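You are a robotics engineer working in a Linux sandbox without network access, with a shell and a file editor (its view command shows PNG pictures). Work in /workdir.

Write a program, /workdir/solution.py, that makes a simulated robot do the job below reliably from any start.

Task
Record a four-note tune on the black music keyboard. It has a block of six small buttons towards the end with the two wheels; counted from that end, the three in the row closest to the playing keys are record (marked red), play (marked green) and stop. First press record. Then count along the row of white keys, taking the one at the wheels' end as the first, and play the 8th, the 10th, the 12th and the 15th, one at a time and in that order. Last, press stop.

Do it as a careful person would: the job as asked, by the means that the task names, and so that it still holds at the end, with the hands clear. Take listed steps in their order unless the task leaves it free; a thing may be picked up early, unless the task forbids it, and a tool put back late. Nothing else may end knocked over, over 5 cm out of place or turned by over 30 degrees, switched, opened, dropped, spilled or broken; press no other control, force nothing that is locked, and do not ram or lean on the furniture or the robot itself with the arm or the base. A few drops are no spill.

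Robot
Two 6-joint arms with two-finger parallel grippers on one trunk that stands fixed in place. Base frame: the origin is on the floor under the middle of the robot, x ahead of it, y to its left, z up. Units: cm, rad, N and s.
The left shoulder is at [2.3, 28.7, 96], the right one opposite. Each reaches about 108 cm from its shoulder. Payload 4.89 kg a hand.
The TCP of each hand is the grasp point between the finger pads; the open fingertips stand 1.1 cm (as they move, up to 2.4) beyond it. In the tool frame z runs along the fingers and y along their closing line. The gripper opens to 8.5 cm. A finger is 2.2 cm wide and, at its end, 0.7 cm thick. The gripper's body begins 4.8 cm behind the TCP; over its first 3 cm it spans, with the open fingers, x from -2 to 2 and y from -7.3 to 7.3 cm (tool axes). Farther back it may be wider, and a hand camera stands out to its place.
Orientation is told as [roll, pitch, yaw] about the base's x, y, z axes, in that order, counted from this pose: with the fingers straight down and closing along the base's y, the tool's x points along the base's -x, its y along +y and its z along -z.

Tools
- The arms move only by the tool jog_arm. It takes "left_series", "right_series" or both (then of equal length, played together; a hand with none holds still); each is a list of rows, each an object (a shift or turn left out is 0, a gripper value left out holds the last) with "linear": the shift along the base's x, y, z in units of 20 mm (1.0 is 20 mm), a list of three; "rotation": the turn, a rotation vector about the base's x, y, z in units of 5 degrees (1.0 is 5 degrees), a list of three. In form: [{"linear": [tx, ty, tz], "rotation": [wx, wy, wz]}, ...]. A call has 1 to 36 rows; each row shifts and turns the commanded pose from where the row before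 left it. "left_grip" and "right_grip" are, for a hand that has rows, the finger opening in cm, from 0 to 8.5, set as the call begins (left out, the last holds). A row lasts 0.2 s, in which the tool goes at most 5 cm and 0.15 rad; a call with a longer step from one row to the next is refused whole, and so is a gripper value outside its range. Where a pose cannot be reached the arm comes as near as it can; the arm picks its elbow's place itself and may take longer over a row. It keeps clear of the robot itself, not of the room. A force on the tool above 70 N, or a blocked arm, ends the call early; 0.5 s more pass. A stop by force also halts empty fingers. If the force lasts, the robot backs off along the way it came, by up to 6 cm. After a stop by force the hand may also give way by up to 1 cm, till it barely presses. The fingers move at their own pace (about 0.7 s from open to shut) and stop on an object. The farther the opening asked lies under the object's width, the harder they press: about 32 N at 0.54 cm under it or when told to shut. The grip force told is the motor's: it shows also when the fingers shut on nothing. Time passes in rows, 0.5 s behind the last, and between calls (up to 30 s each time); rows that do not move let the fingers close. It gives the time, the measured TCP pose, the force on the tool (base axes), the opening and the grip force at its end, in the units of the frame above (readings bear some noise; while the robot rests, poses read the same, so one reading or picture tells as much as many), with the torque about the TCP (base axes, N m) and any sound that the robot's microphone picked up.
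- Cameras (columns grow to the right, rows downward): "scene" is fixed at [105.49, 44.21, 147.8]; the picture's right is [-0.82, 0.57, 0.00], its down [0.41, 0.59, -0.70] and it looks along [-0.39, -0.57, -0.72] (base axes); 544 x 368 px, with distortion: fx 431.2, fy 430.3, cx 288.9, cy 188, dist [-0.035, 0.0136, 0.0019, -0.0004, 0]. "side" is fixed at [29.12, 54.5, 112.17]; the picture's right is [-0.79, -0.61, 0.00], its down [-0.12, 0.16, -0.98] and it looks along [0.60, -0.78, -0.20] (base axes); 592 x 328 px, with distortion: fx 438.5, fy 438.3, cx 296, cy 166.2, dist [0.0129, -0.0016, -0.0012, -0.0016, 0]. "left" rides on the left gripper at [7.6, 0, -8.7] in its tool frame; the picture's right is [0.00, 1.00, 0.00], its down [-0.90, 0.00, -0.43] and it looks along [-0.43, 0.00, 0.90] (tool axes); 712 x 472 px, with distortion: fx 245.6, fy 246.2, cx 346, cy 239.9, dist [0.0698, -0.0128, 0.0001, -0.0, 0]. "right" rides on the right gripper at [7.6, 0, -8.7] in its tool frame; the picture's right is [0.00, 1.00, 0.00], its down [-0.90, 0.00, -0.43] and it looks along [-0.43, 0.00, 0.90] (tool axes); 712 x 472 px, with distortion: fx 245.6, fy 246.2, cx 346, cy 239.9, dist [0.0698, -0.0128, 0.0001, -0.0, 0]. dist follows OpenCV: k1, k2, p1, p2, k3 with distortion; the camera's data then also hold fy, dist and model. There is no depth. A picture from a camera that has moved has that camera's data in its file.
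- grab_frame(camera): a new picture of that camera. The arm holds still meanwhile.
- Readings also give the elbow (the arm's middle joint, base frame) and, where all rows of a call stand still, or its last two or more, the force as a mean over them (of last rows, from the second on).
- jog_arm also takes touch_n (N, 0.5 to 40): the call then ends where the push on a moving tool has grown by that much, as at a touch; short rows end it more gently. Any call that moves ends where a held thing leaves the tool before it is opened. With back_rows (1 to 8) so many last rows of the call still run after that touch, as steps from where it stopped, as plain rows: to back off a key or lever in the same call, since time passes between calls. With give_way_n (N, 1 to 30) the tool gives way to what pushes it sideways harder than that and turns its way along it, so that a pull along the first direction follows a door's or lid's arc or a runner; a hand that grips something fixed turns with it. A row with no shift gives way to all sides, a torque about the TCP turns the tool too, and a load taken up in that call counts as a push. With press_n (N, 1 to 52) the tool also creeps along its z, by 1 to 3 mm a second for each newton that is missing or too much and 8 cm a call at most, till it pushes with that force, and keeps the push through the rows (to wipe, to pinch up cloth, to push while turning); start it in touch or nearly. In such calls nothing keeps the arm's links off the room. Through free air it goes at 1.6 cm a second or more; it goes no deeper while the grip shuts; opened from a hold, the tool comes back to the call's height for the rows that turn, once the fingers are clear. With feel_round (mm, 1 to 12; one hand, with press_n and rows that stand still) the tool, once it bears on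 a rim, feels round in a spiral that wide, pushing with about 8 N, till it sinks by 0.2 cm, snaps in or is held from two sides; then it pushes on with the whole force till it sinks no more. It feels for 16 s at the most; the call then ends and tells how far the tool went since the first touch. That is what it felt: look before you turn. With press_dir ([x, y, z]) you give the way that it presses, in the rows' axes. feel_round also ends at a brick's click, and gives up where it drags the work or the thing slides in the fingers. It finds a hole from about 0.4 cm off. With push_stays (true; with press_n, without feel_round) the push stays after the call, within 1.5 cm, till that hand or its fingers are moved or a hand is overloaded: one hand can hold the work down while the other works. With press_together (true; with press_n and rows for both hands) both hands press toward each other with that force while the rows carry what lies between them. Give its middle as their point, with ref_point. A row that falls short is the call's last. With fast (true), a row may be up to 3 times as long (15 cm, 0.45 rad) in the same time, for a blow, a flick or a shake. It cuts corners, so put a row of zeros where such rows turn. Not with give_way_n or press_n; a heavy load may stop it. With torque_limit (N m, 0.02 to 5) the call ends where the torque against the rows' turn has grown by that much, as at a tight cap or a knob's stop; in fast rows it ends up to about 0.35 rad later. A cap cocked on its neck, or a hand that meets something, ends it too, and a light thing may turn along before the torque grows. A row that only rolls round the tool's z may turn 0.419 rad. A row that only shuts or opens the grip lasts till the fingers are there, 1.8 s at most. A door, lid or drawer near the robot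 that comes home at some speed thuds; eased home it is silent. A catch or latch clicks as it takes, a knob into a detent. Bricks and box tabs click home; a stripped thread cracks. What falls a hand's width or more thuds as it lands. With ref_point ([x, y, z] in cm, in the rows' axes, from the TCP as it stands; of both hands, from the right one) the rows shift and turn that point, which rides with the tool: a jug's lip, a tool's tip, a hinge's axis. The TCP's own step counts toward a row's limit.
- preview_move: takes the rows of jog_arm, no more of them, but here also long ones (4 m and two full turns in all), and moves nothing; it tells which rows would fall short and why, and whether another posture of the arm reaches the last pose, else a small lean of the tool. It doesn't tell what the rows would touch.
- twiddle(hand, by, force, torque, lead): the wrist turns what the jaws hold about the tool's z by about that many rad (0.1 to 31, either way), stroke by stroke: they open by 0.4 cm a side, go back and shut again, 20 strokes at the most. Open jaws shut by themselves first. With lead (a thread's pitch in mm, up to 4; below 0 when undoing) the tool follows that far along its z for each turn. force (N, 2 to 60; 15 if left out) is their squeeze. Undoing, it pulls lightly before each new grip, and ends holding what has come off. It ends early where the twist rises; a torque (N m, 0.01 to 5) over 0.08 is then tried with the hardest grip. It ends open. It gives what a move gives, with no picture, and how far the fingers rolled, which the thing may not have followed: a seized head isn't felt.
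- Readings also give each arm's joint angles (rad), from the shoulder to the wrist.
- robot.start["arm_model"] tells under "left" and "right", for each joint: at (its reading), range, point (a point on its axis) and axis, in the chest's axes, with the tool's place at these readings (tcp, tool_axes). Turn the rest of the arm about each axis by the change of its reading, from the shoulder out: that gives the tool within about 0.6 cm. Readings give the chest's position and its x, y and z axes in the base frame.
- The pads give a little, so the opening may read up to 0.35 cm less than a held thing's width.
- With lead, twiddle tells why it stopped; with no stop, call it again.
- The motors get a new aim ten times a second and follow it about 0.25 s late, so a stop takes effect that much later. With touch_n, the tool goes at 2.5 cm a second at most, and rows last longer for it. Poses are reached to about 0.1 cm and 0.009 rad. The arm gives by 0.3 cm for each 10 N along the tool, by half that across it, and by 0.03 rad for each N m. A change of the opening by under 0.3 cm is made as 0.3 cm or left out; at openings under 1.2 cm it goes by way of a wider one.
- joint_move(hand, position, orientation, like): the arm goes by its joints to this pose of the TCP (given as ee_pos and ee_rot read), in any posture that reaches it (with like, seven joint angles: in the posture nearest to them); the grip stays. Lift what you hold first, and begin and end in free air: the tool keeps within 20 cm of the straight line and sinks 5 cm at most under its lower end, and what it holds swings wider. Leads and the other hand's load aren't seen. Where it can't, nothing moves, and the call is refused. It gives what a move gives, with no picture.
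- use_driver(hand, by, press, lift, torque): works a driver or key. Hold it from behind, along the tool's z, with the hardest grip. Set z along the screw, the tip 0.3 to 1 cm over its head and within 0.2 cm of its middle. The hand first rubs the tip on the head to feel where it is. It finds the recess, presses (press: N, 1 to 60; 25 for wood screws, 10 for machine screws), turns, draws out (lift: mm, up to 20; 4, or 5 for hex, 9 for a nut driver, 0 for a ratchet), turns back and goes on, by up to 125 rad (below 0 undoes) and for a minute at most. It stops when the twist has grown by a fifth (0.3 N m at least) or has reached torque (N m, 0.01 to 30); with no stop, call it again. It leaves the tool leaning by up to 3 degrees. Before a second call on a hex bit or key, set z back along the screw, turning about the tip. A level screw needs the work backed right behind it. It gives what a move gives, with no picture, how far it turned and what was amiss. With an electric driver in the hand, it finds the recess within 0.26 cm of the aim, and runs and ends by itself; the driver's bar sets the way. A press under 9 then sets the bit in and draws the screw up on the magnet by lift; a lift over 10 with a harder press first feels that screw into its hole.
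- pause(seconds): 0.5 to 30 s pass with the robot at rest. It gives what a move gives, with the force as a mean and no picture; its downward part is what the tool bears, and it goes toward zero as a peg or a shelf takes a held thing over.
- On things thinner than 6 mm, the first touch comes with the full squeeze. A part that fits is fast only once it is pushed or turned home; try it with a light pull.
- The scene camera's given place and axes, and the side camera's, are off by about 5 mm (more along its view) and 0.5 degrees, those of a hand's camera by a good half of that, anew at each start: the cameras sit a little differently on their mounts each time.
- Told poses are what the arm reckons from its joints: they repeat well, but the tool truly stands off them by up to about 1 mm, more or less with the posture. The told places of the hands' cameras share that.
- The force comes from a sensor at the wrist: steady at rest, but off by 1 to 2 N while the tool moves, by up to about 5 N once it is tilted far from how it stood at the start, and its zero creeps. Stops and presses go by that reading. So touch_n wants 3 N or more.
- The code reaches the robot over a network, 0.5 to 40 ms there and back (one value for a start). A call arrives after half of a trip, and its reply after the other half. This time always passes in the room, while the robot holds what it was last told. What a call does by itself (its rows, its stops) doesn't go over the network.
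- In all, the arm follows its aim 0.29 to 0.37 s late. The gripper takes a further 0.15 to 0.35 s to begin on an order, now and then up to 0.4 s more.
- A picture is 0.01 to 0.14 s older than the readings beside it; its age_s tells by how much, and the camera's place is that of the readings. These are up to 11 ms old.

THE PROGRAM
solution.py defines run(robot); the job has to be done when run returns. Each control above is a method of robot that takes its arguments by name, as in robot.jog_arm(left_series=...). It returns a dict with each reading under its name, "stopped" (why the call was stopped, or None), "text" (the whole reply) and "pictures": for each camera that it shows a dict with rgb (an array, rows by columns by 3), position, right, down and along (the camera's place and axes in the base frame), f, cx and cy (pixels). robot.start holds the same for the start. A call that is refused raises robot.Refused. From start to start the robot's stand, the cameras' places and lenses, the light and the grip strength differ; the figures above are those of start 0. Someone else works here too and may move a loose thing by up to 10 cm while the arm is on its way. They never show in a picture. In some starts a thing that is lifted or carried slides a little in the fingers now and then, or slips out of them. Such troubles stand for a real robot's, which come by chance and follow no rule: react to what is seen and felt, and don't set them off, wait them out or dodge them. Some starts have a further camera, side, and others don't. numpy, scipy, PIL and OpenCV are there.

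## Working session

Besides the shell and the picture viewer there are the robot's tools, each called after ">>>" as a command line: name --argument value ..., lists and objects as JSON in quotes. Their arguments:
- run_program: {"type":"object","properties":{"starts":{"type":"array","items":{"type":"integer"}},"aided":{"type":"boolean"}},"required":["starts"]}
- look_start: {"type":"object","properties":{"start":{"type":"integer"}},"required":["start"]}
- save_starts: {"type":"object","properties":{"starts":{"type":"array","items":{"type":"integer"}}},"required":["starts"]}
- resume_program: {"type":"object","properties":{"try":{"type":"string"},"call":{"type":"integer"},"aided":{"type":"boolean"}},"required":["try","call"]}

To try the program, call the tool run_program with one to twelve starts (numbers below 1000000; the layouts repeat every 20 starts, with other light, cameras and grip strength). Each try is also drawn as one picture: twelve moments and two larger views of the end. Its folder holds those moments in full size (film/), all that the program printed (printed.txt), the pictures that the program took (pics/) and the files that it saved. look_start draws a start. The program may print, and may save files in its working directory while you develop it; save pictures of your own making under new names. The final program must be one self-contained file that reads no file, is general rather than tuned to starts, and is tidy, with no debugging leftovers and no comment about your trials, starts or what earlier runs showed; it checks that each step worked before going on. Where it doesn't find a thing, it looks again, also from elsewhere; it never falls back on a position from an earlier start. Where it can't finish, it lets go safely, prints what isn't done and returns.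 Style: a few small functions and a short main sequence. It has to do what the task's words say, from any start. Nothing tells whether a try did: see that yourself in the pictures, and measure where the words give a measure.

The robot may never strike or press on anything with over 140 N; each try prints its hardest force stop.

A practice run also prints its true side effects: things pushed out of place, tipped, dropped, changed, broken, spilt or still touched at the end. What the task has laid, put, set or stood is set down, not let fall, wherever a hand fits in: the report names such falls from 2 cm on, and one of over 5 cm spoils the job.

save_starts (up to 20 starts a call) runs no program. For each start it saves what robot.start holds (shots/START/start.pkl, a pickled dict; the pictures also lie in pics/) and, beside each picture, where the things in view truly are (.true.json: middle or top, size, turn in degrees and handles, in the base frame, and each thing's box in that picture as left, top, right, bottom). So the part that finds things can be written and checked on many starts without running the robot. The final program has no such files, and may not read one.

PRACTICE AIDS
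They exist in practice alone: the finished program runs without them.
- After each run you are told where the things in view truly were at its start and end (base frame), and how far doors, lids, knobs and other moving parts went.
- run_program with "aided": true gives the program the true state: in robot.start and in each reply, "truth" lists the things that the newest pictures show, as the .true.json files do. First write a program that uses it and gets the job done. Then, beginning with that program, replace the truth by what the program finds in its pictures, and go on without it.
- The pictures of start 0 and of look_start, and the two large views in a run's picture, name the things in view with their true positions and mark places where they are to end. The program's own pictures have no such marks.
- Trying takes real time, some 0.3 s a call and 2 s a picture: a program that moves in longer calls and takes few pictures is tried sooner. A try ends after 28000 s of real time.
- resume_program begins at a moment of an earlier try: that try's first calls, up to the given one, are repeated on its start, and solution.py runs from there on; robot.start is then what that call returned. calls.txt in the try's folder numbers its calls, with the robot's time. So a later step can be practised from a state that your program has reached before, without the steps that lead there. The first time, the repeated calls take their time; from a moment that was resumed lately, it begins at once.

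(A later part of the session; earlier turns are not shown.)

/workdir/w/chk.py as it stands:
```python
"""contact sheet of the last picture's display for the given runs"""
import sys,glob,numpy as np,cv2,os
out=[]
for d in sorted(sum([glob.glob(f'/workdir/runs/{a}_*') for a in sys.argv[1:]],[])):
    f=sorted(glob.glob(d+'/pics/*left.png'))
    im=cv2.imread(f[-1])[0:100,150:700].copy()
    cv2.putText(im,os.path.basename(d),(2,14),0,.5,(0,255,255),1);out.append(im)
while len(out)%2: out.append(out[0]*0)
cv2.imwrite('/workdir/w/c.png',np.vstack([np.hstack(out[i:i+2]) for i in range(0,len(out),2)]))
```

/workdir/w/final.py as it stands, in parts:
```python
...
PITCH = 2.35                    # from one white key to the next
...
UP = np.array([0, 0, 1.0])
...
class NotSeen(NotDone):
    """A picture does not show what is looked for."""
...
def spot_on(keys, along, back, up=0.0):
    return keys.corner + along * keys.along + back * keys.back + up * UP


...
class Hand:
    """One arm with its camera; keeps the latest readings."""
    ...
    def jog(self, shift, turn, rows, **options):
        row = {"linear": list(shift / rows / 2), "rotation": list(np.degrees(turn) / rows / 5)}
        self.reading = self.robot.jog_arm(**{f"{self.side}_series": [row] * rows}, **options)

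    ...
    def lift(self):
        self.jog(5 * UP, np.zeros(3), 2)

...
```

>>> run_program --starts '[3,4]' --aided true

```text
start 3: the program ran to its end; ended at 113 s after 70 calls; force stops 0; side effects: none; picture: runs/012_start3/film.png
truly, at the start (base frame, cm): keyboard record button middle [100.7, 9.4, 81.2], slid to -0.0 (shut 0.0, open 0.2); C3 piano key middle [87.0, -1.9, 79.2], turned to -0.0 degrees (shut 0.0, open 3.0); E3 piano key middle [86.9, -7.1, 79.2], turned to -0.0 degrees (shut 0.0, open 3.0); G3 piano key middle [86.6, -11.5, 79.2], turned to -0.0 degrees (shut 0.0, open 3.0); C4 piano key middle [86.5, -18.4, 79.2], turned to -0.0 degrees (shut 0.0, open 3.0); keyboard stop button middle [100.5, 1.4, 81.2], slid to -0.0 (shut 0.0, open 0.2); end of the coiled cable middle [59.6, -43.3, 75.6], turned -79.0 degrees; control key middle [67.4, 11.4, 75.6], slid to -0.0 (shut 0.0, open 0.1); fn key middle [67.3, 9.3, 75.6], slid to -0.0 (shut 0.0, open 0.1); computer mouse middle [70.4, -23.8, 76.3], turned -89.0 degrees; shift key middle [69.1, 10.4, 75.7], slid to -0.0 (shut 0.0, open 0.1); travel mug lid middle [81.9, 38.4, 100.5], turned -90.0 degrees; menu mouse button middle [73.7, -25.0, 76.4], slid to -0.0 (shut 0.0, open 0.1); caps key middle [70.9, 10.8, 75.8], slid to -0.0 (shut 0.0, open 0.1); chequered mouse pad middle [73.4, -27.8, 75.1], turned -91.0 degrees; scroll wheel middle [73.3, -23.7, 76.6], turned to -0.0 degrees (shut 0.0, open 360.0)
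truly, at the end (base frame, cm): keyboard record button middle [100.7, 9.4, 81.2], slid to -0.0 (shut 0.0, open 0.2); C3 piano key middle [87.0, -1.9, 79.2], turned to -0.0 degrees (shut 0.0, open 3.0); E3 piano key middle [86.9, -7.1, 79.2], turned to -0.0 degrees (shut 0.0, open 3.0); G3 piano key middle [86.6, -11.5, 79.2], turned to -0.0 degrees (shut 0.0, open 3.0); C4 piano key middle [86.5, -18.4, 79.2], turned to -0.0 degrees (shut 0.0, open 3.0); keyboard stop button middle [100.5, 1.4, 81.2], slid to -0.0 (shut 0.0, open 0.2); D3 piano key middle [86.9, -4.5, 79.2], turned to -0.0 degrees (shut 0.0, open 3.0); function nine key middle [75.9, -5.9, 76.1], slid to -0.0 (shut 0.0, open 0.1); function eight key middle [76.0, -4.1, 76.1], slid to -0.0 (shut 0.0, open 0.1); F3 piano key middle [86.7, -8.9, 79.2], turned to -0.0 degrees (shut 0.0, open 3.0); function ten key middle [75.9, -7.8, 76.1], slid to -0.0 (shut 0.0, open 0.1); nine key middle [74.1, -5.4, 76.0], slid to -0.0 (shut 0.0, open 0.1); function seven key middle [76.0, -2.2, 76.1], slid to -0.0 (shut 0.0, open 0.1); eight key middle [74.2, -3.5, 76.0], slid to -0.0 (shut 0.0, open 0.1); zero key middle [74.1, -7.3, 76.0], slid to -0.0 (shut 0.0, open 0.1); function eleven key middle [75.8, -9.7, 76.1], slid to -0.0 (shut 0.0, open 0.1)
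truly, parts that move: keyboard record button slides from 0 (shut) to 2 (open) mm: -0 at the start, -0 to 1.5 on the way, -0 at the end; C3 piano key turns from 0 (shut) to 3 (open) degrees: -0 at the start, -0 to -0 on the way, -0 at the end; E3 piano key turns from 0 (shut) to 3 (open) degrees: -0 at the start, -0 to -0 on the way, -0 at the end; G3 piano key turns from 0 (shut) to 3 (open) degrees: -0 at the start, -0 to -0 on the way, -0 at the end; C4 piano key turns from 0 (shut) to 3 (open) degrees: -0 at the start, -0 to -0 on the way, -0 at the end; keyboard stop button slides from 0 (shut) to 2 (open) mm: -0 at the start, -0 to -0 on the way, -0 at the end; control key slides from 0 (shut) to 1 (open) mm: -0 at the start, -0 to -0 on the way, -0 at the end; fn key slides from 0 (shut) to 1 (open) mm: -0 at the start, -0 to -0 on the way, -0 at the end
Looking from elsewhere: injected find_keys 1.
Looking from elsewhere: injected find_keys 2.
Looking from elsewhere: injected finger_error 1.
Looking from elsewhere: injected find_buttons 2.
Looking from elsewhere: injected find_buttons 4.
Pressing 8 gave no click and left the display as it was.
Looking from elsewhere: injected key_offset 2.
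Looking from elsewhere: injected key_offset 3.
Not done: all attempts at pressing 8 failed. Still to press: [8, 10, 12, 15, 'stop'].

start 4: the program ran to its end; ended at 103 s after 70 calls; force stops 0; side effects: none; picture: runs/012_start4/film.png
truly, at the start (base frame, cm): keyboard record button middle [95.7, 19.4, 81.2], slid to -0.0 (shut 0.0, open 0.2); C3 piano key middle [82.0, 8.1, 79.2], turned to -0.0 degrees (shut 0.0, open 3.0); E3 piano key middle [81.9, 3.0, 79.2], turned to -0.0 degrees (shut 0.0, open 3.0); G3 piano key middle [81.6, -1.5, 79.2], turned to -0.0 degrees (shut 0.0, open 3.0); C4 piano key middle [81.5, -8.4, 79.2], turned to -0.0 degrees (shut 0.0, open 3.0); keyboard stop button middle [95.5, 11.4, 81.2], slid to -0.0 (shut 0.0, open 0.2); travel mug lid middle [76.9, 48.4, 100.5], turned -90.0 degrees; travel mug middle [75.3, 50.0, 86.0], turned -90.0 degrees; pitch wheel middle [85.8, 34.5, 78.5], turned to 0.0 degrees (shut -35.0, open 35.0); C2 piano key middle [82.5, 24.5, 79.2], turned to -0.0 degrees (shut 0.0, open 3.0); modulation wheel middle [85.7, 30.7, 78.5], turned to 0.0 degrees (shut 0.0, open 70.0); D2 piano key middle [82.4, 22.0, 79.2], turned to -0.0 degrees (shut 0.0, open 3.0); coaster middle [76.9, 48.7, 75.2], turned -94.0 degrees; accent key middle [69.6, 21.5, 76.0], slid to -0.0 (shut 0.0, open 0.1); escape key middle [71.3, 21.2, 76.1], slid to -0.0 (shut 0.0, open 0.1); tab key middle [67.7, 21.0, 75.9], slid to -0.0 (shut 0.0, open 0.1)
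truly, at the end (base frame, cm): keyboard record button middle [95.7, 19.4, 81.2], slid to -0.0 (shut 0.0, open 0.2); C3 piano key middle [82.0, 8.1, 79.2], turned to -0.0 degrees (shut 0.0, open 3.0); E3 piano key middle [81.9, 3.0, 79.2], turned to -0.0 degrees (shut 0.0, open 3.0); G3 piano key middle [81.6, -1.5, 79.2], turned to -0.0 degrees (shut 0.0, open 3.0); C4 piano key middle [81.5, -8.4, 79.2], turned to -0.0 degrees (shut 0.0, open 3.0); keyboard stop button middle [95.5, 11.4, 81.2], slid to -0.0 (shut 0.0, open 0.2); D3 piano key middle [81.9, 5.5, 79.2], turned to -0.0 degrees (shut 0.0, open 3.0); function nine key middle [70.9, 4.1, 76.1], slid to -0.0 (shut 0.0, open 0.1); function eight key middle [71.0, 5.9, 76.1], slid to -0.0 (shut 0.0, open 0.1); F3 piano key middle [81.7, 1.1, 79.2], turned to -0.0 degrees (shut 0.0, open 3.0); function ten key middle [70.9, 2.2, 76.1], slid to -0.0 (shut 0.0, open 0.1); nine key middle [69.1, 4.6, 76.0], slid to -0.0 (shut 0.0, open 0.1); function seven key middle [71.0, 7.8, 76.1], slid to -0.0 (shut 0.0, open 0.1); eight key middle [69.2, 6.5, 76.0], slid to -0.0 (shut 0.0, open 0.1); zero key middle [69.1, 2.7, 76.0], slid to -0.0 (shut 0.0, open 0.1); function eleven key middle [70.8, 0.3, 76.1], slid to -0.0 (shut 0.0, open 0.1)
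truly, parts that move: keyboard record button slides from 0 (shut) to 2 (open) mm: -0 at the start, -0 to 1.5 on the way, -0 at the end; C3 piano key turns from 0 (shut) to 3 (open) degrees: -0 at the start, -0 to -0 on the way, -0 at the end; E3 piano key turns from 0 (shut) to 3 (open) degrees: -0 at the start, -0 to -0 on the way, -0 at the end; G3 piano key turns from 0 (shut) to 3 (open) degrees: -0 at the start, -0 to -0 on the way, -0 at the end; C4 piano key turns from 0 (shut) to 3 (open) degrees: -0 at the start, -0 to -0 on the way, -0 at the end; keyboard stop button slides from 0 (shut) to 2 (open) mm: -0 at the start, -0 to -0 on the way, -0 at the end; pitch wheel turns from -35 (shut) to 35 (open) degrees: 0 at the start, 0 to 0 on the way, 0 at the end; C2 piano key turns from 0 (shut) to 3 (open) degrees: -0 at the start, -0 to -0 on the way, -0 at the end
Looking from elsewhere: injected find_keys 1.
Looking from elsewhere: injected find_keys 2.
Looking from elsewhere: injected finger_error 1.
Looking from elsewhere: injected find_buttons 2.
Looking from elsewhere: injected find_buttons 4.
Pressing 8 gave no click and left the display as it was.
Looking from elsewhere: injected key_offset 2.
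Looking from elsewhere: injected key_offset 3.
Not done: all attempts at pressing 8 failed. Still to press: [8, 10, 12, 15, 'stop'].
```

```bash
cd /workdir && cp w/final.py solution.py && cat >> solution.py <<'E'


# fault injection
_find_keys, _find_buttons, _tap, _hover = find_keys, find_buttons, Hand.tap, hover_over_key
def failing(f, which):
    n = [0]
    def g(*a):
        n[0] += 1
        r = f(*a)
        if n[0] in which: raise NotSeen(f"injected {f.__name__} {n[0]}")
        return r
    return g
find_keys = failing(_find_keys, (1,))
find_buttons = failing(_find_buttons, (4,))
wrong = {10: [3, -4], 12: [1], 15: [-3]}
def hover_over_key(hand, keys, number):
    if wrong.get(number): keys = keys._replace(corner=spot_on(keys, wrong[number].pop() * PITCH, 0))
    _hover(hand, keys, number)
taps = [0]
def tap(self, force):
    taps[0] += 1
    if taps[0] in (2, 7):
        self.jog(-0.8 * UP, np.zeros(3), 3, touch_n=force); c = "click" in str(self.reading.get("heard")); self.lift(); return c
    _tap(self, force)
    return False
Hand.tap = tap
E
```

```text
(no output)
```

>>> run_program --starts '[9,14]' --aided true

```text
start 9: the program ran to its end; ended at 180 s after 129 calls; force stops 0; side effects: none; picture: runs/013_start9/film.png
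truly, at the start (base frame, cm): keyboard record button middle [100.7, 9.4, 81.2], slid to -0.0 (shut 0.0, open 0.2); C3 piano key middle [87.0, -1.9, 79.2], turned to -0.0 degrees (shut 0.0, open 3.0); E3 piano key middle [86.9, -7.1, 79.2], turned to -0.0 degrees (shut 0.0, open 3.0); G3 piano key middle [86.6, -11.5, 79.2], turned to -0.0 degrees (shut 0.0, open 3.0); C4 piano key middle [86.5, -18.4, 79.2], turned to -0.0 degrees (shut 0.0, open 3.0); keyboard stop button middle [100.5, 1.4, 81.2], slid to -0.0 (shut 0.0, open 0.2); computer mouse middle [70.4, -23.8, 76.3], turned -89.0 degrees; right arrow key middle [66.7, -13.7, 75.6], slid to -0.0 (shut 0.0, open 0.1); down arrow key middle [66.8, -11.8, 75.6], slid to -0.0 (shut 0.0, open 0.1); second shift key middle [68.6, -12.6, 75.7], slid to -0.0 (shut 0.0, open 0.1); up arrow key middle [66.8, -9.9, 75.6], slid to -0.0 (shut 0.0, open 0.1); main mouse button middle [73.7, -22.4, 76.3], slid to -0.0 (shut 0.0, open 0.1); enter key middle [70.4, -13.1, 75.8], slid to -0.0 (shut 0.0, open 0.1); menu mouse button middle [73.7, -25.0, 76.4], slid to -0.0 (shut 0.0, open 0.1); backslash key middle [72.1, -13.8, 75.9], slid to -0.0 (shut 0.0, open 0.1); slash key middle [68.6, -9.5, 75.7], slid to -0.0 (shut 0.0, open 0.1)
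truly, at the end (base frame, cm): keyboard record button middle [100.7, 9.4, 81.2], slid to -0.0 (shut 0.0, open 0.2); C3 piano key middle [87.0, -1.9, 79.2], turned to -0.0 degrees (shut 0.0, open 3.0); E3 piano key middle [86.9, -7.1, 79.2], turned to -0.0 degrees (shut 0.0, open 3.0); G3 piano key middle [86.6, -11.5, 79.2], turned to -0.0 degrees (shut 0.0, open 3.0); C4 piano key middle [86.5, -18.4, 79.2], turned to -0.0 degrees (shut 0.0, open 3.0); keyboard stop button middle [100.5, 1.4, 81.2], slid to -0.0 (shut 0.0, open 0.2); D3 piano key middle [86.9, -4.5, 79.2], turned to -0.0 degrees (shut 0.0, open 3.0); F3 piano key middle [86.7, -8.9, 79.2], turned to -0.0 degrees (shut 0.0, open 3.0); B2 piano key middle [86.9, 0.0, 79.2], turned to -0.0 degrees (shut 0.0, open 3.0); function nine key middle [75.9, -5.9, 76.1], slid to -0.0 (shut 0.0, open 0.1); function eight key middle [76.0, -4.1, 76.1], slid to -0.0 (shut 0.0, open 0.1); function ten key middle [75.9, -7.8, 76.1], slid to -0.0 (shut 0.0, open 0.1); nine key middle [74.1, -5.4, 76.0], slid to -0.0 (shut 0.0, open 0.1); function seven key middle [76.0, -2.2, 76.1], slid to -0.0 (shut 0.0, open 0.1); eight key middle [74.2, -3.5, 76.0], slid to -0.0 (shut 0.0, open 0.1); zero key middle [74.1, -7.3, 76.0], slid to -0.0 (shut 0.0, open 0.1)
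truly, parts that move: keyboard record button slides from 0 (shut) to 2 (open) mm: -0 at the start, -0 to 1.5 on the way, -0 at the end; C3 piano key turns from 0 (shut) to 3 (open) degrees: -0 at the start, -0 to 2.8 on the way, -0 at the end; E3 piano key turns from 0 (shut) to 3 (open) degrees: -0 at the start, -0 to 2.8 on the way, -0 at the end; G3 piano key turns from 0 (shut) to 3 (open) degrees: -0 at the start, -0 to 2.8 on the way, -0 at the end; C4 piano key turns from 0 (shut) to 3 (open) degrees: -0 at the start, -0 to 2.8 on the way, -0 at the end; keyboard stop button slides from 0 (shut) to 2 (open) mm: -0 at the start, -0 to 1.5 on the way, -0 at the end; right arrow key slides from 0 (shut) to 1 (open) mm: -0 at the start, -0 to -0 on the way, -0 at the end; down arrow key slides from 0 (shut) to 1 (open) mm: -0 at the start, -0 to -0 on the way, -0 at the end
Looking from elsewhere: injected find_keys 1.
Pressing 8 gave no click and left the display as it was.
Looking from elsewhere: the key is not under the fingers.
Looking from elsewhere: the key is not under the fingers.
Looking from elsewhere: the key is not under the fingers.
Looking from elsewhere: the key is not under the fingers.
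Looking from elsewhere: injected find_buttons 4.
Pressing stop gave no click and left the display as it was.
The tune is recorded.

start 14: the program ran to its end; ended at 173 s after 129 calls; force stops 0; side effects: none; picture: runs/013_start14/film.png
truly, at the start (base frame, cm): keyboard record button middle [95.7, 14.4, 81.2], slid to -0.0 (shut 0.0, open 0.2); C3 piano key middle [82.0, 3.1, 79.2], turned to -0.0 degrees (shut 0.0, open 3.0); E3 piano key middle [81.9, -2.0, 79.2], turned to -0.0 degrees (shut 0.0, open 3.0); G3 piano key middle [81.6, -6.5, 79.2], turned to -0.0 degrees (shut 0.0, open 3.0); C4 piano key middle [81.5, -13.4, 79.2], turned to -0.0 degrees (shut 0.0, open 3.0); keyboard stop button middle [95.5, 6.4, 81.2], slid to -0.0 (shut 0.0, open 0.2); travel mug lid middle [76.9, 43.4, 100.5], turned -90.0 degrees; computer mouse middle [65.4, -18.8, 76.3], turned -89.0 degrees; menu mouse button middle [68.7, -20.0, 76.4], slid to -0.0 (shut 0.0, open 0.1); main mouse button middle [68.7, -17.4, 76.3], slid to -0.0 (shut 0.0, open 0.1); chequered mouse pad middle [68.4, -22.8, 75.1], turned -91.0 degrees; right arrow key middle [61.7, -8.7, 75.6], slid to -0.0 (shut 0.0, open 0.1); enter key middle [65.4, -8.1, 75.8], slid to -0.0 (shut 0.0, open 0.1); second shift key middle [63.6, -7.5, 75.7], slid to -0.0 (shut 0.0, open 0.1); backslash key middle [67.1, -8.8, 75.9], slid to -0.0 (shut 0.0, open 0.1); end of the coiled cable middle [54.6, -38.3, 75.6], turned -79.0 degrees
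truly, at the end (base frame, cm): keyboard record button middle [95.7, 14.4, 81.2], slid to -0.0 (shut 0.0, open 0.2); C3 piano key middle [82.0, 3.1, 79.2], turned to -0.0 degrees (shut 0.0, open 3.0); E3 piano key middle [81.9, -2.0, 79.2], turned to -0.0 degrees (shut 0.0, open 3.0); G3 piano key middle [81.6, -6.5, 79.2], turned to -0.0 degrees (shut 0.0, open 3.0); C4 piano key middle [81.5, -13.4, 79.2], turned to -0.0 degrees (shut 0.0, open 3.0); keyboard stop button middle [95.5, 6.4, 81.2], slid to -0.0 (shut 0.0, open 0.2); D3 piano key middle [81.9, 0.5, 79.2], turned to -0.0 degrees (shut 0.0, open 3.0); F3 piano key middle [81.7, -3.9, 79.2], turned to -0.0 degrees (shut 0.0, open 3.0); B2 piano key middle [81.9, 5.0, 79.2], turned to -0.0 degrees (shut 0.0, open 3.0); function nine key middle [70.9, -0.9, 76.1], slid to -0.0 (shut 0.0, open 0.1); function eight key middle [71.0, 0.9, 76.1], slid to -0.0 (shut 0.0, open 0.1); function ten key middle [70.9, -2.8, 76.1], slid to -0.0 (shut 0.0, open 0.1); nine key middle [69.1, -0.4, 76.0], slid to -0.0 (shut 0.0, open 0.1); function seven key middle [71.0, 2.8, 76.1], slid to -0.0 (shut 0.0, open 0.1); zero key middle [69.1, -2.3, 76.0], slid to -0.0 (shut 0.0, open 0.1); eight key middle [69.2, 1.5, 76.0], slid to -0.0 (shut 0.0, open 0.1)
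truly, parts that move: keyboard record button slides from 0 (shut) to 2 (open) mm: -0 at the start, -0 to 1.5 on the way, -0 at the end; C3 piano key turns from 0 (shut) to 3 (open) degrees: -0 at the start, -0 to 2.8 on the way, -0 at the end; E3 piano key turns from 0 (shut) to 3 (open) degrees: -0 at the start, -0 to 2.8 on the way, -0 at the end; G3 piano key turns from 0 (shut) to 3 (open) degrees: -0 at the start, -0 to 2.8 on the way, -0 at the end; C4 piano key turns from 0 (shut) to 3 (open) degrees: -0 at the start, -0 to 2.8 on the way, -0 at the end; keyboard stop button slides from 0 (shut) to 2 (open) mm: -0 at the start, -0 to 1.5 on the way, -0 at the end; menu mouse button slides from 0 (shut) to 1 (open) mm: -0 at the start, -0 to -0 on the way, -0 at the end; main mouse button slides from 0 (shut) to 1 (open) mm: -0 at the start, -0 to -0 on the way, -0 at the end
Looking from elsewhere: injected find_keys 1.
Pressing 8 gave no click and left the display as it was.
Looking from elsewhere: the key is not under the fingers.
Looking from elsewhere: the key is not under the fingers.
Looking from elsewhere: the key is not under the fingers.
Looking from elsewhere: the key is not under the fingers.
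Looking from elsewhere: injected find_buttons 4.
Pressing stop gave no click and left the display as it was.
The tune is recorded.
```

```bash
cd /workdir && cp w/final.py solution.py && grep -nE "DEBUG|open\(|imwrite|truth|inject" solution.py; python -m pyflakes solution.py 2>&1 | head; awk 'length>115' solution.py; wc -l solution.py; python w/chk.py 013; cp w/c.png w/b.png
```

```text
python3.13: No module named pyflakes
352 solution.py
```

>>> run_program --starts '[213,1314,4715,9016,23417,51718,77719,130520,264841,508262,731903,990007]'

```text
start 213: the program ran to its end; ended at 89 s after 64 calls; force stops 0; side effects: none; picture: runs/014_start213/film.png
truly, at the start (base frame, cm): keyboard record button middle [95.7, 19.4, 81.2], slid to -0.0 (shut 0.0, open 0.2); C3 piano key middle [82.0, 8.1, 79.2], turned to -0.0 degrees (shut 0.0, open 3.0); E3 piano key middle [81.9, 3.0, 79.2], turned to -0.0 degrees (shut 0.0, open 3.0); G3 piano key middle [81.6, -1.5, 79.2], turned to -0.0 degrees (shut 0.0, open 3.0); C4 piano key middle [81.5, -8.4, 79.2], turned to -0.0 degrees (shut 0.0, open 3.0); keyboard stop button middle [95.5, 11.4, 81.2], slid to -0.0 (shut 0.0, open 0.2); travel mug lid middle [76.9, 48.4, 100.5], turned -90.0 degrees; accent key middle [69.6, 21.5, 76.0], slid to -0.0 (shut 0.0, open 0.1); C2 piano key middle [82.5, 24.5, 79.2], turned to -0.0 degrees (shut 0.0, open 3.0); escape key middle [71.3, 21.2, 76.1], slid to -0.0 (shut 0.0, open 0.1); tab key middle [67.7, 21.0, 75.9], slid to -0.0 (shut 0.0, open 0.1); D2 piano key middle [82.4, 22.0, 79.2], turned to -0.0 degrees (shut 0.0, open 3.0); caps key middle [65.9, 20.8, 75.8], slid to -0.0 (shut 0.0, open 0.1); one key middle [69.5, 19.6, 76.0],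 slid to -0.0 (shut 0.0, open 0.1); function one key middle [71.3, 19.1, 76.1], slid to -0.0 (shut 0.0, open 0.1); letter q key middle [67.7, 18.7, 75.9], slid to -0.0 (shut 0.0, open 0.1)
truly, at the end (base frame, cm): keyboard record button middle [95.7, 19.4, 81.2], slid to -0.0 (shut 0.0, open 0.2); C3 piano key middle [82.0, 8.1, 79.2], turned to -0.0 degrees (shut 0.0, open 3.0); E3 piano key middle [81.9, 3.0, 79.2], turned to -0.0 degrees (shut 0.0, open 3.0); G3 piano key middle [81.6, -1.5, 79.2], turned to -0.0 degrees (shut 0.0, open 3.0); C4 piano key middle [81.5, -8.4, 79.2], turned to -0.0 degrees (shut 0.0, open 3.0); keyboard stop button middle [95.5, 11.4, 81.2], slid to -0.0 (shut 0.0, open 0.2); D3 piano key middle [81.9, 5.5, 79.2], turned to -0.0 degrees (shut 0.0, open 3.0); F3 piano key middle [81.7, 1.1, 79.2], turned to -0.0 degrees (shut 0.0, open 3.0); function nine key middle [70.9, 4.1, 76.1], slid to -0.0 (shut 0.0, open 0.1); function eight key middle [71.0, 5.9, 76.1], slid to -0.0 (shut 0.0, open 0.1); function ten key middle [70.9, 2.2, 76.1], slid to -0.0 (shut 0.0, open 0.1); nine key middle [69.1, 4.6, 76.0], slid to -0.0 (shut 0.0, open 0.1); function seven key middle [71.0, 7.8, 76.1], slid to -0.0 (shut 0.0, open 0.1); eight key middle [69.2, 6.5, 76.0], slid to -0.0 (shut 0.0, open 0.1); zero key middle [69.1, 2.7, 76.0], slid to -0.0 (shut 0.0, open 0.1); function eleven key middle [70.8, 0.3, 76.1], slid to -0.0 (shut 0.0, open 0.1)
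truly, parts that move: keyboard record button slides from 0 (shut) to 2 (open) mm: -0 at the start, -0 to 1.4 on the way, -0 at the end; C3 piano key turns from 0 (shut) to 3 (open) degrees: -0 at the start, -0 to 2.8 on the way, -0 at the end; E3 piano key turns from 0 (shut) to 3 (open) degrees: -0 at the start, -0 to 2.8 on the way, -0 at the end; G3 piano key turns from 0 (shut) to 3 (open) degrees: -0 at the start, -0 to 2.8 on the way, -0 at the end; C4 piano key turns from 0 (shut) to 3 (open) degrees: -0 at the start, -0 to 2.8 on the way, -0 at the end; keyboard stop button slides from 0 (shut) to 2 (open) mm: -0 at the start, -0 to 1.5 on the way, -0 at the end; accent key slides from 0 (shut) to 1 (open) mm: -0 at the start, -0 to -0 on the way, -0 at the end; C2 piano key turns from 0 (shut) to 3 (open) degrees: -0 at the start, -0 to -0 on the way, -0 at the end
The tune is recorded.

start 1314: the program ran to its end; ended at 90 s after 64 calls; force stops 0; side effects: none; picture: runs/014_start1314/film.png
truly, at the start (base frame, cm): keyboard record button middle [95.7, 14.4, 81.2], slid to -0.0 (shut 0.0, open 0.2); C3 piano key middle [82.0, 3.1, 79.2], turned to -0.0 degrees (shut 0.0, open 3.0); E3 piano key middle [81.9, -2.0, 79.2], turned to -0.0 degrees (shut 0.0, open 3.0); G3 piano key middle [81.6, -6.5, 79.2], turned to -0.0 degrees (shut 0.0, open 3.0); C4 piano key middle [81.5, -13.4, 79.2], turned to -0.0 degrees (shut 0.0, open 3.0); keyboard stop button middle [95.5, 6.4, 81.2], slid to -0.0 (shut 0.0, open 0.2); travel mug lid middle [76.9, 43.4, 100.5], turned -90.0 degrees; control key middle [62.4, 16.4, 75.6], slid to -0.0 (shut 0.0, open 0.1); shift key middle [64.1, 15.4, 75.7], slid to -0.0 (shut 0.0, open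 0.1); fn key middle [62.3, 14.3, 75.6], slid to -0.0 (shut 0.0, open 0.1); caps key middle [65.9, 15.8, 75.8], slid to -0.0 (shut 0.0, open 0.1); tab key middle [67.7, 16.0, 75.9], slid to -0.0 (shut 0.0, open 0.1); travel mug middle [75.3, 45.0, 86.0], turned -90.0 degrees; alt key middle [62.3, 12.2, 75.6], slid to -0.0 (shut 0.0, open 0.1); accent key middle [69.6, 16.5, 76.0], slid to -0.0 (shut 0.0, open 0.1); letter z key middle [64.1, 12.4, 75.7], slid to -0.0 (shut 0.0, open 0.1)
truly, at the end (base frame, cm): keyboard record button middle [95.7, 14.4, 81.2], slid to -0.0 (shut 0.0, open 0.2); C3 piano key middle [82.0, 3.1, 79.2], turned to -0.0 degrees (shut 0.0, open 3.0); E3 piano key middle [81.9, -2.0, 79.2], turned to -0.0 degrees (shut 0.0, open 3.0); G3 piano key middle [81.6, -6.5, 79.2], turned to -0.0 degrees (shut 0.0, open 3.0); C4 piano key middle [81.5, -13.4, 79.2], turned to -0.0 degrees (shut 0.0, open 3.0); keyboard stop button middle [95.5, 6.4, 81.2], slid to -0.0 (shut 0.0, open 0.2); D3 piano key middle [81.9, 0.5, 79.2], turned to -0.0 degrees (shut 0.0, open 3.0); function nine key middle [70.9, -0.9, 76.1], slid to -0.0 (shut 0.0, open 0.1); function eight key middle [71.0, 0.9, 76.1], slid to -0.0 (shut 0.0, open 0.1); F3 piano key middle [81.7, -3.9, 79.2], turned to -0.0 degrees (shut 0.0, open 3.0); function ten key middle [70.9, -2.8, 76.1], slid to -0.0 (shut 0.0, open 0.1); nine key middle [69.1, -0.4, 76.0], slid to -0.0 (shut 0.0, open 0.1); function seven key middle [71.0, 2.8, 76.1], slid to -0.0 (shut 0.0, open 0.1); eight key middle [69.2, 1.5, 76.0], slid to -0.0 (shut 0.0, open 0.1); zero key middle [69.1, -2.3, 76.0], slid to -0.0 (shut 0.0, open 0.1); function eleven key middle [70.8, -4.7, 76.1], slid to -0.0 (shut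 0.0, open 0.1)
truly, parts that move: keyboard record button slides from 0 (shut) to 2 (open) mm: -0 at the start, -0 to 1.5 on the way, -0 at the end; C3 piano key turns from 0 (shut) to 3 (open) degrees: -0 at the start, -0 to 2.8 on the way, -0 at the end; E3 piano key turns from 0 (shut) to 3 (open) degrees: -0 at the start, -0 to 2.8 on the way, -0 at the end; G3 piano key turns from 0 (shut) to 3 (open) degrees: -0 at the start, -0 to 2.8 on the way, -0 at the end; C4 piano key turns from 0 (shut) to 3 (open) degrees: -0 at the start, -0 to 2.8 on the way, -0 at the end; keyboard stop button slides from 0 (shut) to 2 (open) mm: -0 at the start, -0 to 1.5 on the way, -0 at the end; control key slides from 0 (shut) to 1 (open) mm: -0 at the start, -0 to -0 on the way, -0 at the end; shift key slides from 0 (shut) to 1 (open) mm: -0 at the start, -0 to -0 on the way, -0 at the end
The tune is recorded.

start 4715: the program ran to its end; ended at 84 s after 64 calls; force stops 0; side effects: none; picture: runs/014_start4715/film.png
truly, at the start (base frame, cm): keyboard record button middle [95.7, 19.4, 81.2], slid to -0.0 (shut 0.0, open 0.2); C3 piano key middle [82.0, 8.1, 79.2], turned to -0.0 degrees (shut 0.0, open 3.0); E3 piano key middle [81.9, 3.0, 79.2], turned to -0.0 degrees (shut 0.0, open 3.0); G3 piano key middle [81.6, -1.5, 79.2], turned to -0.0 degrees (shut 0.0, open 3.0); C4 piano key middle [81.5, -8.4, 79.2], turned to -0.0 degrees (shut 0.0, open 3.0); keyboard stop button middle [95.5, 11.4, 81.2], slid to -0.0 (shut 0.0, open 0.2); travel mug lid middle [76.9, 48.4, 100.5], turned -90.0 degrees; travel mug middle [75.3, 50.0, 86.0], turned -90.0 degrees; accent key middle [69.6, 21.5, 76.0], slid to -0.0 (shut 0.0, open 0.1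); tab key middle [67.7, 21.0, 75.9], slid to -0.0 (shut 0.0, open 0.1); caps key middle [65.9, 20.8, 75.8], slid to -0.0 (shut 0.0, open 0.1); control key middle [62.4, 21.4, 75.6], slid to -0.0 (shut 0.0, open 0.1); escape key middle [71.3, 21.2, 76.1], slid to -0.0 (shut 0.0, open 0.1); shift key middle [64.1, 20.4, 75.7], slid to -0.0 (shut 0.0, open 0.1); C2 piano key middle [82.5, 24.5, 79.2], turned to -0.0 degrees (shut 0.0, open 3.0); one key middle [69.5, 19.6, 76.0], slid to -0.0 (shut 0.0, open 0.1)
truly, at the end (base frame, cm): keyboard record button middle [95.7, 19.4, 81.2], slid to -0.0 (shut 0.0, open 0.2); C3 piano key middle [82.0, 8.1, 79.2], turned to -0.0 degrees (shut 0.0, open 3.0); E3 piano key middle [81.9, 3.0, 79.2], turned to -0.0 degrees (shut 0.0, open 3.0); G3 piano key middle [81.6, -1.5, 79.2], turned to -0.0 degrees (shut 0.0, open 3.0); C4 piano key middle [81.5, -8.4, 79.2], turned to -0.0 degrees (shut 0.0, open 3.0); keyboard stop button middle [95.5, 11.4, 81.2], slid to -0.0 (shut 0.0, open 0.2); D3 piano key middle [81.9, 5.5, 79.2], turned to -0.0 degrees (shut 0.0, open 3.0); function nine key middle [70.9, 4.1, 76.1], slid to -0.0 (shut 0.0, open 0.1); function eight key middle [71.0, 5.9, 76.1], slid to -0.0 (shut 0.0, open 0.1); function ten key middle [70.9, 2.2, 76.1], slid to -0.0 (shut 0.0, open 0.1); F3 piano key middle [81.7, 1.1, 79.2], turned to -0.0 degrees (shut 0.0, open 3.0); nine key middle [69.1, 4.6, 76.0], slid to -0.0 (shut 0.0, open 0.1); function seven key middle [71.0, 7.8, 76.1], slid to -0.0 (shut 0.0, open 0.1); eight key middle [69.2, 6.5, 76.0], slid to -0.0 (shut 0.0, open 0.1); zero key middle [69.1, 2.7, 76.0], slid to -0.0 (shut 0.0, open 0.1); function eleven key middle [70.8, 0.3, 76.1],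 slid to -0.0 (shut 0.0, open 0.1)
truly, parts that move: keyboard record button slides from 0 (shut) to 2 (open) mm: -0 at the start, -0 to 1.3 on the way, -0 at the end; C3 piano key turns from 0 (shut) to 3 (open) degrees: -0 at the start, -0 to 2.8 on the way, -0 at the end; E3 piano key turns from 0 (shut) to 3 (open) degrees: -0 at the start, -0 to 2.8 on the way, -0 at the end; G3 piano key turns from 0 (shut) to 3 (open) degrees: -0 at the start, -0 to 2.8 on the way, -0 at the end; C4 piano key turns from 0 (shut) to 3 (open) degrees: -0 at the start, -0 to 2.8 on the way, -0 at the end; keyboard stop button slides from 0 (shut) to 2 (open) mm: -0 at the start, -0 to 1.4 on the way, -0 at the end; accent key slides from 0 (shut) to 1 (open) mm: -0 at the start, -0 to -0 on the way, -0 at the end; tab key slides from 0 (shut) to 1 (open) mm: -0 at the start, -0 to -0 on the way, -0 at the end
The tune is recorded.

start 9016: the program ran to its end; ended at 90 s after 64 calls; force stops 0; side effects: none; picture: runs/014_start9016/film.png
truly, at the start (base frame, cm): keyboard record button middle [95.7, 14.4, 81.2], slid to -0.0 (shut 0.0, open 0.2); C3 piano key middle [82.0, 3.1, 79.2], turned to -0.0 degrees (shut 0.0, open 3.0); E3 piano key middle [81.9, -2.0, 79.2], turned to -0.0 degrees (shut 0.0, open 3.0); G3 piano key middle [81.6, -6.5, 79.2], turned to -0.0 degrees (shut 0.0, open 3.0); C4 piano key middle [81.5, -13.4, 79.2], turned to -0.0 degrees (shut 0.0, open 3.0); keyboard stop button middle [95.5, 6.4, 81.2], slid to -0.0 (shut 0.0, open 0.2); travel mug lid middle [76.9, 43.4, 100.5], turned -90.0 degrees; B4 piano key middle [81.0, -27.9, 79.2], turned to -0.0 degrees (shut 0.0, open 3.0); C5 piano key middle [81.1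, -29.8, 79.2], turned to -0.0 degrees (shut 0.0, open 3.0); A4 piano key middle [81.0, -25.4, 79.2], turned to -0.0 degrees (shut 0.0, open 3.0); D5 piano key middle [81.0, -32.4, 79.2], turned to -0.0 degrees (shut 0.0, open 3.0); G4 piano key middle [81.1, -22.9, 79.2], turned to -0.0 degrees (shut 0.0, open 3.0); E5 piano key middle [80.9, -35.0, 79.2], turned to -0.0 degrees (shut 0.0, open 3.0); menu mouse button middle [68.7, -20.0, 76.4], slid to -0.0 (shut 0.0, open 0.1); F5 piano key middle [80.7, -36.9, 79.2], turned to -0.0 degrees (shut 0.0, open 3.0); F4 piano key middle [81.2, -20.4, 79.2], turned to -0.0 degrees (shut 0.0, open 3.0)
truly, at the end (base frame, cm): keyboard record button middle [95.7, 14.4, 81.2], slid to -0.0 (shut 0.0, open 0.2); C3 piano key middle [82.0, 3.1, 79.2], turned to -0.0 degrees (shut 0.0, open 3.0); E3 piano key middle [81.9, -2.0, 79.2], turned to -0.0 degrees (shut 0.0, open 3.0); G3 piano key middle [81.6, -6.5, 79.2], turned to -0.0 degrees (shut 0.0, open 3.0); C4 piano key middle [81.5, -13.4, 79.2], turned to -0.0 degrees (shut 0.0, open 3.0); keyboard stop button middle [95.5, 6.4, 81.2], slid to -0.0 (shut 0.0, open 0.2); D3 piano key middle [81.9, 0.5, 79.2], turned to -0.0 degrees (shut 0.0, open 3.0); function nine key middle [70.9, -0.9, 76.1], slid to -0.0 (shut 0.0, open 0.1); function eight key middle [71.0, 0.9, 76.1], slid to -0.0 (shut 0.0, open 0.1); F3 piano key middle [81.7, -3.9, 79.2], turned to -0.0 degrees (shut 0.0, open 3.0); function ten key middle [70.9, -2.8, 76.1], slid to -0.0 (shut 0.0, open 0.1); nine key middle [69.1, -0.4, 76.0], slid to -0.0 (shut 0.0, open 0.1); function seven key middle [71.0, 2.8, 76.1], slid to -0.0 (shut 0.0, open 0.1); eight key middle [69.2, 1.5, 76.0], slid to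 -0.0 (shut 0.0, open 0.1); zero key middle [69.1, -2.3, 76.0], slid to -0.0 (shut 0.0, open 0.1); function eleven key middle [70.8, -4.7, 76.1], slid to -0.0 (shut 0.0, open 0.1)
truly, parts that move: keyboard record button slides from 0 (shut) to 2 (open) mm: -0 at the start, -0 to 1.5 on the way, -0 at the end; C3 piano key turns from 0 (shut) to 3 (open) degrees: -0 at the start, -0 to 2.8 on the way, -0 at the end; E3 piano key turns from 0 (shut) to 3 (open) degrees: -0 at the start, -0 to 2.8 on the way, -0 at the end; G3 piano key turns from 0 (shut) to 3 (open) degrees: -0 at the start, -0 to 2.8 on the way, -0 at the end; C4 piano key turns from 0 (shut) to 3 (open) degrees: -0 at the start, -0 to 2.8 on the way, -0 at the end; keyboard stop button slides from 0 (shut) to 2 (open) mm: -0 at the start, -0 to 1.5 on the way, -0 at the end; B4 piano key turns from 0 (shut) to 3 (open) degrees: -0 at the start, -0 to -0 on the way, -0 at the end; C5 piano key turns from 0 (shut) to 3 (open) degrees: -0 at the start, -0 to -0 on the way, -0 at the end
The tune is recorded.

start 23417: the program ran to its end; ended at 90 s after 64 calls; force stops 0; side effects: none; picture: runs/014_start23417/film.png
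truly, at the start (base frame, cm): keyboard record button middle [95.7, 19.4, 81.2], slid to -0.0 (shut 0.0, open 0.2); C3 piano key middle [82.0, 8.1, 79.2], turned to -0.0 degrees (shut 0.0, open 3.0); E3 piano key middle [81.9, 3.0, 79.2], turned to -0.0 degrees (shut 0.0, open 3.0); G3 piano key middle [81.6, -1.5, 79.2], turned to -0.0 degrees (shut 0.0, open 3.0); C4 piano key middle [81.5, -8.4, 79.2], turned to -0.0 degrees (shut 0.0, open 3.0); keyboard stop button middle [95.5, 11.4, 81.2], slid to -0.0 (shut 0.0, open 0.2); computer mouse middle [65.4, -13.8, 76.3], turned -89.0 degrees; menu mouse button middle [68.7, -15.0, 76.4], slid to -0.0 (shut 0.0, open 0.1); main mouse button middle [68.7, -12.4, 76.3], slid to -0.0 (shut 0.0, open 0.1); right arrow key middle [61.7, -3.7, 75.6], slid to -0.0 (shut 0.0, open 0.1); control key middle [62.4, 21.4, 75.6], slid to -0.0 (shut 0.0, open 0.1); fn key middle [62.3, 19.3, 75.6], slid to -0.0 (shut 0.0, open 0.1); shift key middle [64.1, 20.4, 75.7], slid to -0.0 (shut 0.0, open 0.1); down arrow key middle [61.8, -1.8, 75.6], slid to -0.0 (shut 0.0, open 0.1); chequered mouse pad middle [68.4, -17.8, 75.1], turned -91.0 degrees; second shift key middle [63.6, -2.5, 75.7], slid to -0.0 (shut 0.0, open 0.1)
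truly, at the end (base frame, cm): keyboard record button middle [95.7, 19.4, 81.2], slid to -0.0 (shut 0.0, open 0.2); C3 piano key middle [82.0, 8.1, 79.2], turned to -0.0 degrees (shut 0.0, open 3.0); E3 piano key middle [81.9, 3.0, 79.2], turned to -0.0 degrees (shut 0.0, open 3.0); G3 piano key middle [81.6, -1.5, 79.2], turned to -0.0 degrees (shut 0.0, open 3.0); C4 piano key middle [81.5, -8.4, 79.2], turned to -0.0 degrees (shut 0.0, open 3.0); keyboard stop button middle [95.5, 11.4, 81.2], slid to -0.0 (shut 0.0, open 0.2); D3 piano key middle [81.9, 5.5, 79.2], turned to -0.0 degrees (shut 0.0, open 3.0); function nine key middle [70.9, 4.1, 76.1], slid to -0.0 (shut 0.0, open 0.1); function eight key middle [71.0, 5.9, 76.1], slid to -0.0 (shut 0.0, open 0.1); F3 piano key middle [81.7, 1.1, 79.2], turned to -0.0 degrees (shut 0.0, open 3.0); function ten key middle [70.9, 2.2, 76.1], slid to -0.0 (shut 0.0, open 0.1); nine key middle [69.1, 4.6, 76.0], slid to -0.0 (shut 0.0, open 0.1); function seven key middle [71.0, 7.8, 76.1], slid to -0.0 (shut 0.0, open 0.1); eight key middle [69.2, 6.5, 76.0], slid to -0.0 (shut 0.0, open 0.1); zero key middle [69.1, 2.7, 76.0], slid to -0.0 (shut 0.0, open 0.1); function eleven key middle [70.8, 0.3, 76.1], slid to -0.0 (shut 0.0, open 0.1)
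truly, parts that move: keyboard record button slides from 0 (shut) to 2 (open) mm: -0 at the start, -0 to 1.4 on the way, -0 at the end; C3 piano key turns from 0 (shut) to 3 (open) degrees: -0 at the start, -0 to 2.8 on the way, -0 at the end; E3 piano key turns from 0 (shut) to 3 (open) degrees: -0 at the start, -0 to 2.8 on the way, -0 at the end; G3 piano key turns from 0 (shut) to 3 (open) degrees: -0 at the start, -0 to 2.8 on the way, -0 at the end; C4 piano key turns from 0 (shut) to 3 (open) degrees: -0 at the start, -0 to 2.8 on the way, -0 at the end; keyboard stop button slides from 0 (shut) to 2 (open) mm: -0 at the start, -0 to 1.5 on the way, -0 at the end; menu mouse button slides from 0 (shut) to 1 (open) mm: -0 at the start, -0 to -0 on the way, -0 at the end; main mouse button slides from 0 (shut) to 1 (open) mm: -0 at the start, -0 to -0 on the way, -0 at the end
The tune is recorded.

start 51718: the program ran to its end; ended at 87 s after 64 calls; force stops 0; side effects: none; picture: runs/014_start51718/film.png
truly, at the start (base frame, cm): keyboard record button middle [95.7, 14.4, 81.2], slid to -0.0 (shut 0.0, open 0.2); C3 piano key middle [82.0, 3.1, 79.2], turned to -0.0 degrees (shut 0.0, open 3.0); E3 piano key middle [81.9, -2.0, 79.2], turned to -0.0 degrees (shut 0.0, open 3.0); G3 piano key middle [81.6, -6.5, 79.2], turned to -0.0 degrees (shut 0.0, open 3.0); C4 piano key middle [81.5, -13.4, 79.2], turned to -0.0 degrees (shut 0.0, open 3.0); keyboard stop button middle [95.5, 6.4, 81.2], slid to -0.0 (shut 0.0, open 0.2); travel mug lid middle [76.9, 43.4, 100.5], turned -90.0 degrees; travel mug middle [75.3, 45.0, 86.0], turned -90.0 degrees; coaster middle [76.9, 43.7, 75.2], turned -94.0 degrees; control key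 middle [62.4, 16.4, 75.6], slid to -0.0 (shut 0.0, open 0.1); accent key middle [69.6, 16.5, 76.0], slid to -0.0 (shut 0.0, open 0.1); caps key middle [65.9, 15.8, 75.8], slid to -0.0 (shut 0.0, open 0.1); tab key middle [67.7, 16.0, 75.9], slid to -0.0 (shut 0.0, open 0.1); shift key middle [64.1, 15.4, 75.7], slid to -0.0 (shut 0.0, open 0.1); escape key middle [71.3, 16.2, 76.1], slid to -0.0 (shut 0.0, open 0.1); pitch wheel middle [85.8, 29.5, 78.5], turned to 0.0 degrees (shut -35.0, open 35.0)
truly, at the end (base frame, cm): keyboard record button middle [95.7, 14.4, 81.2], slid to -0.0 (shut 0.0, open 0.2); C3 piano key middle [82.0, 3.1, 79.2], turned to -0.0 degrees (shut 0.0, open 3.0); E3 piano key middle [81.9, -2.0, 79.2], turned to -0.0 degrees (shut 0.0, open 3.0); G3 piano key middle [81.6, -6.5, 79.2], turned to -0.0 degrees (shut 0.0, open 3.0); C4 piano key middle [81.5, -13.4, 79.2], turned to -0.0 degrees (shut 0.0, open 3.0); keyboard stop button middle [95.5, 6.4, 81.2], slid to -0.0 (shut 0.0, open 0.2); function nine key middle [70.9, -0.9, 76.1], slid to -0.0 (shut 0.0, open 0.1); D3 piano key middle [81.9, 0.5, 79.2], turned to -0.0 degrees (shut 0.0, open 3.0); function eight key middle [71.0, 0.9, 76.1], slid to -0.0 (shut 0.0, open 0.1); function ten key middle [70.9, -2.8, 76.1], slid to -0.0 (shut 0.0, open 0.1); F3 piano key middle [81.7, -3.9, 79.2], turned to -0.0 degrees (shut 0.0, open 3.0); nine key middle [69.1, -0.4, 76.0], slid to -0.0 (shut 0.0, open 0.1); function seven key middle [71.0, 2.8, 76.1], slid to -0.0 (shut 0.0, open 0.1); eight key middle [69.2, 1.5, 76.0], slid to -0.0 (shut 0.0, open 0.1); zero key middle [69.1, -2.3, 76.0], slid to -0.0 (shut 0.0, open 0.1); function eleven key middle [70.8, -4.7, 76.1], slid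 to -0.0 (shut 0.0, open 0.1)
truly, parts that move: keyboard record button slides from 0 (shut) to 2 (open) mm: -0 at the start, -0 to 1.5 on the way, -0 at the end; C3 piano key turns from 0 (shut) to 3 (open) degrees: -0 at the start, -0 to 2.8 on the way, -0 at the end; E3 piano key turns from 0 (shut) to 3 (open) degrees: -0 at the start, -0 to 2.8 on the way, -0 at the end; G3 piano key turns from 0 (shut) to 3 (open) degrees: -0 at the start, -0 to 2.8 on the way, -0 at the end; C4 piano key turns from 0 (shut) to 3 (open) degrees: -0 at the start, -0 to 2.8 on the way, -0 at the end; keyboard stop button slides from 0 (shut) to 2 (open) mm: -0 at the start, -0 to 1.5 on the way, -0 at the end; control key slides from 0 (shut) to 1 (open) mm: -0 at the start, -0 to -0 on the way, -0 at the end; accent key slides from 0 (shut) to 1 (open) mm: -0 at the start, -0 to -0 on the way, -0 at the end
The tune is recorded.

start 77719: the program ran to its end; ended at 89 s after 64 calls; force stops 0; side effects: none; picture: runs/014_start77719/film.png
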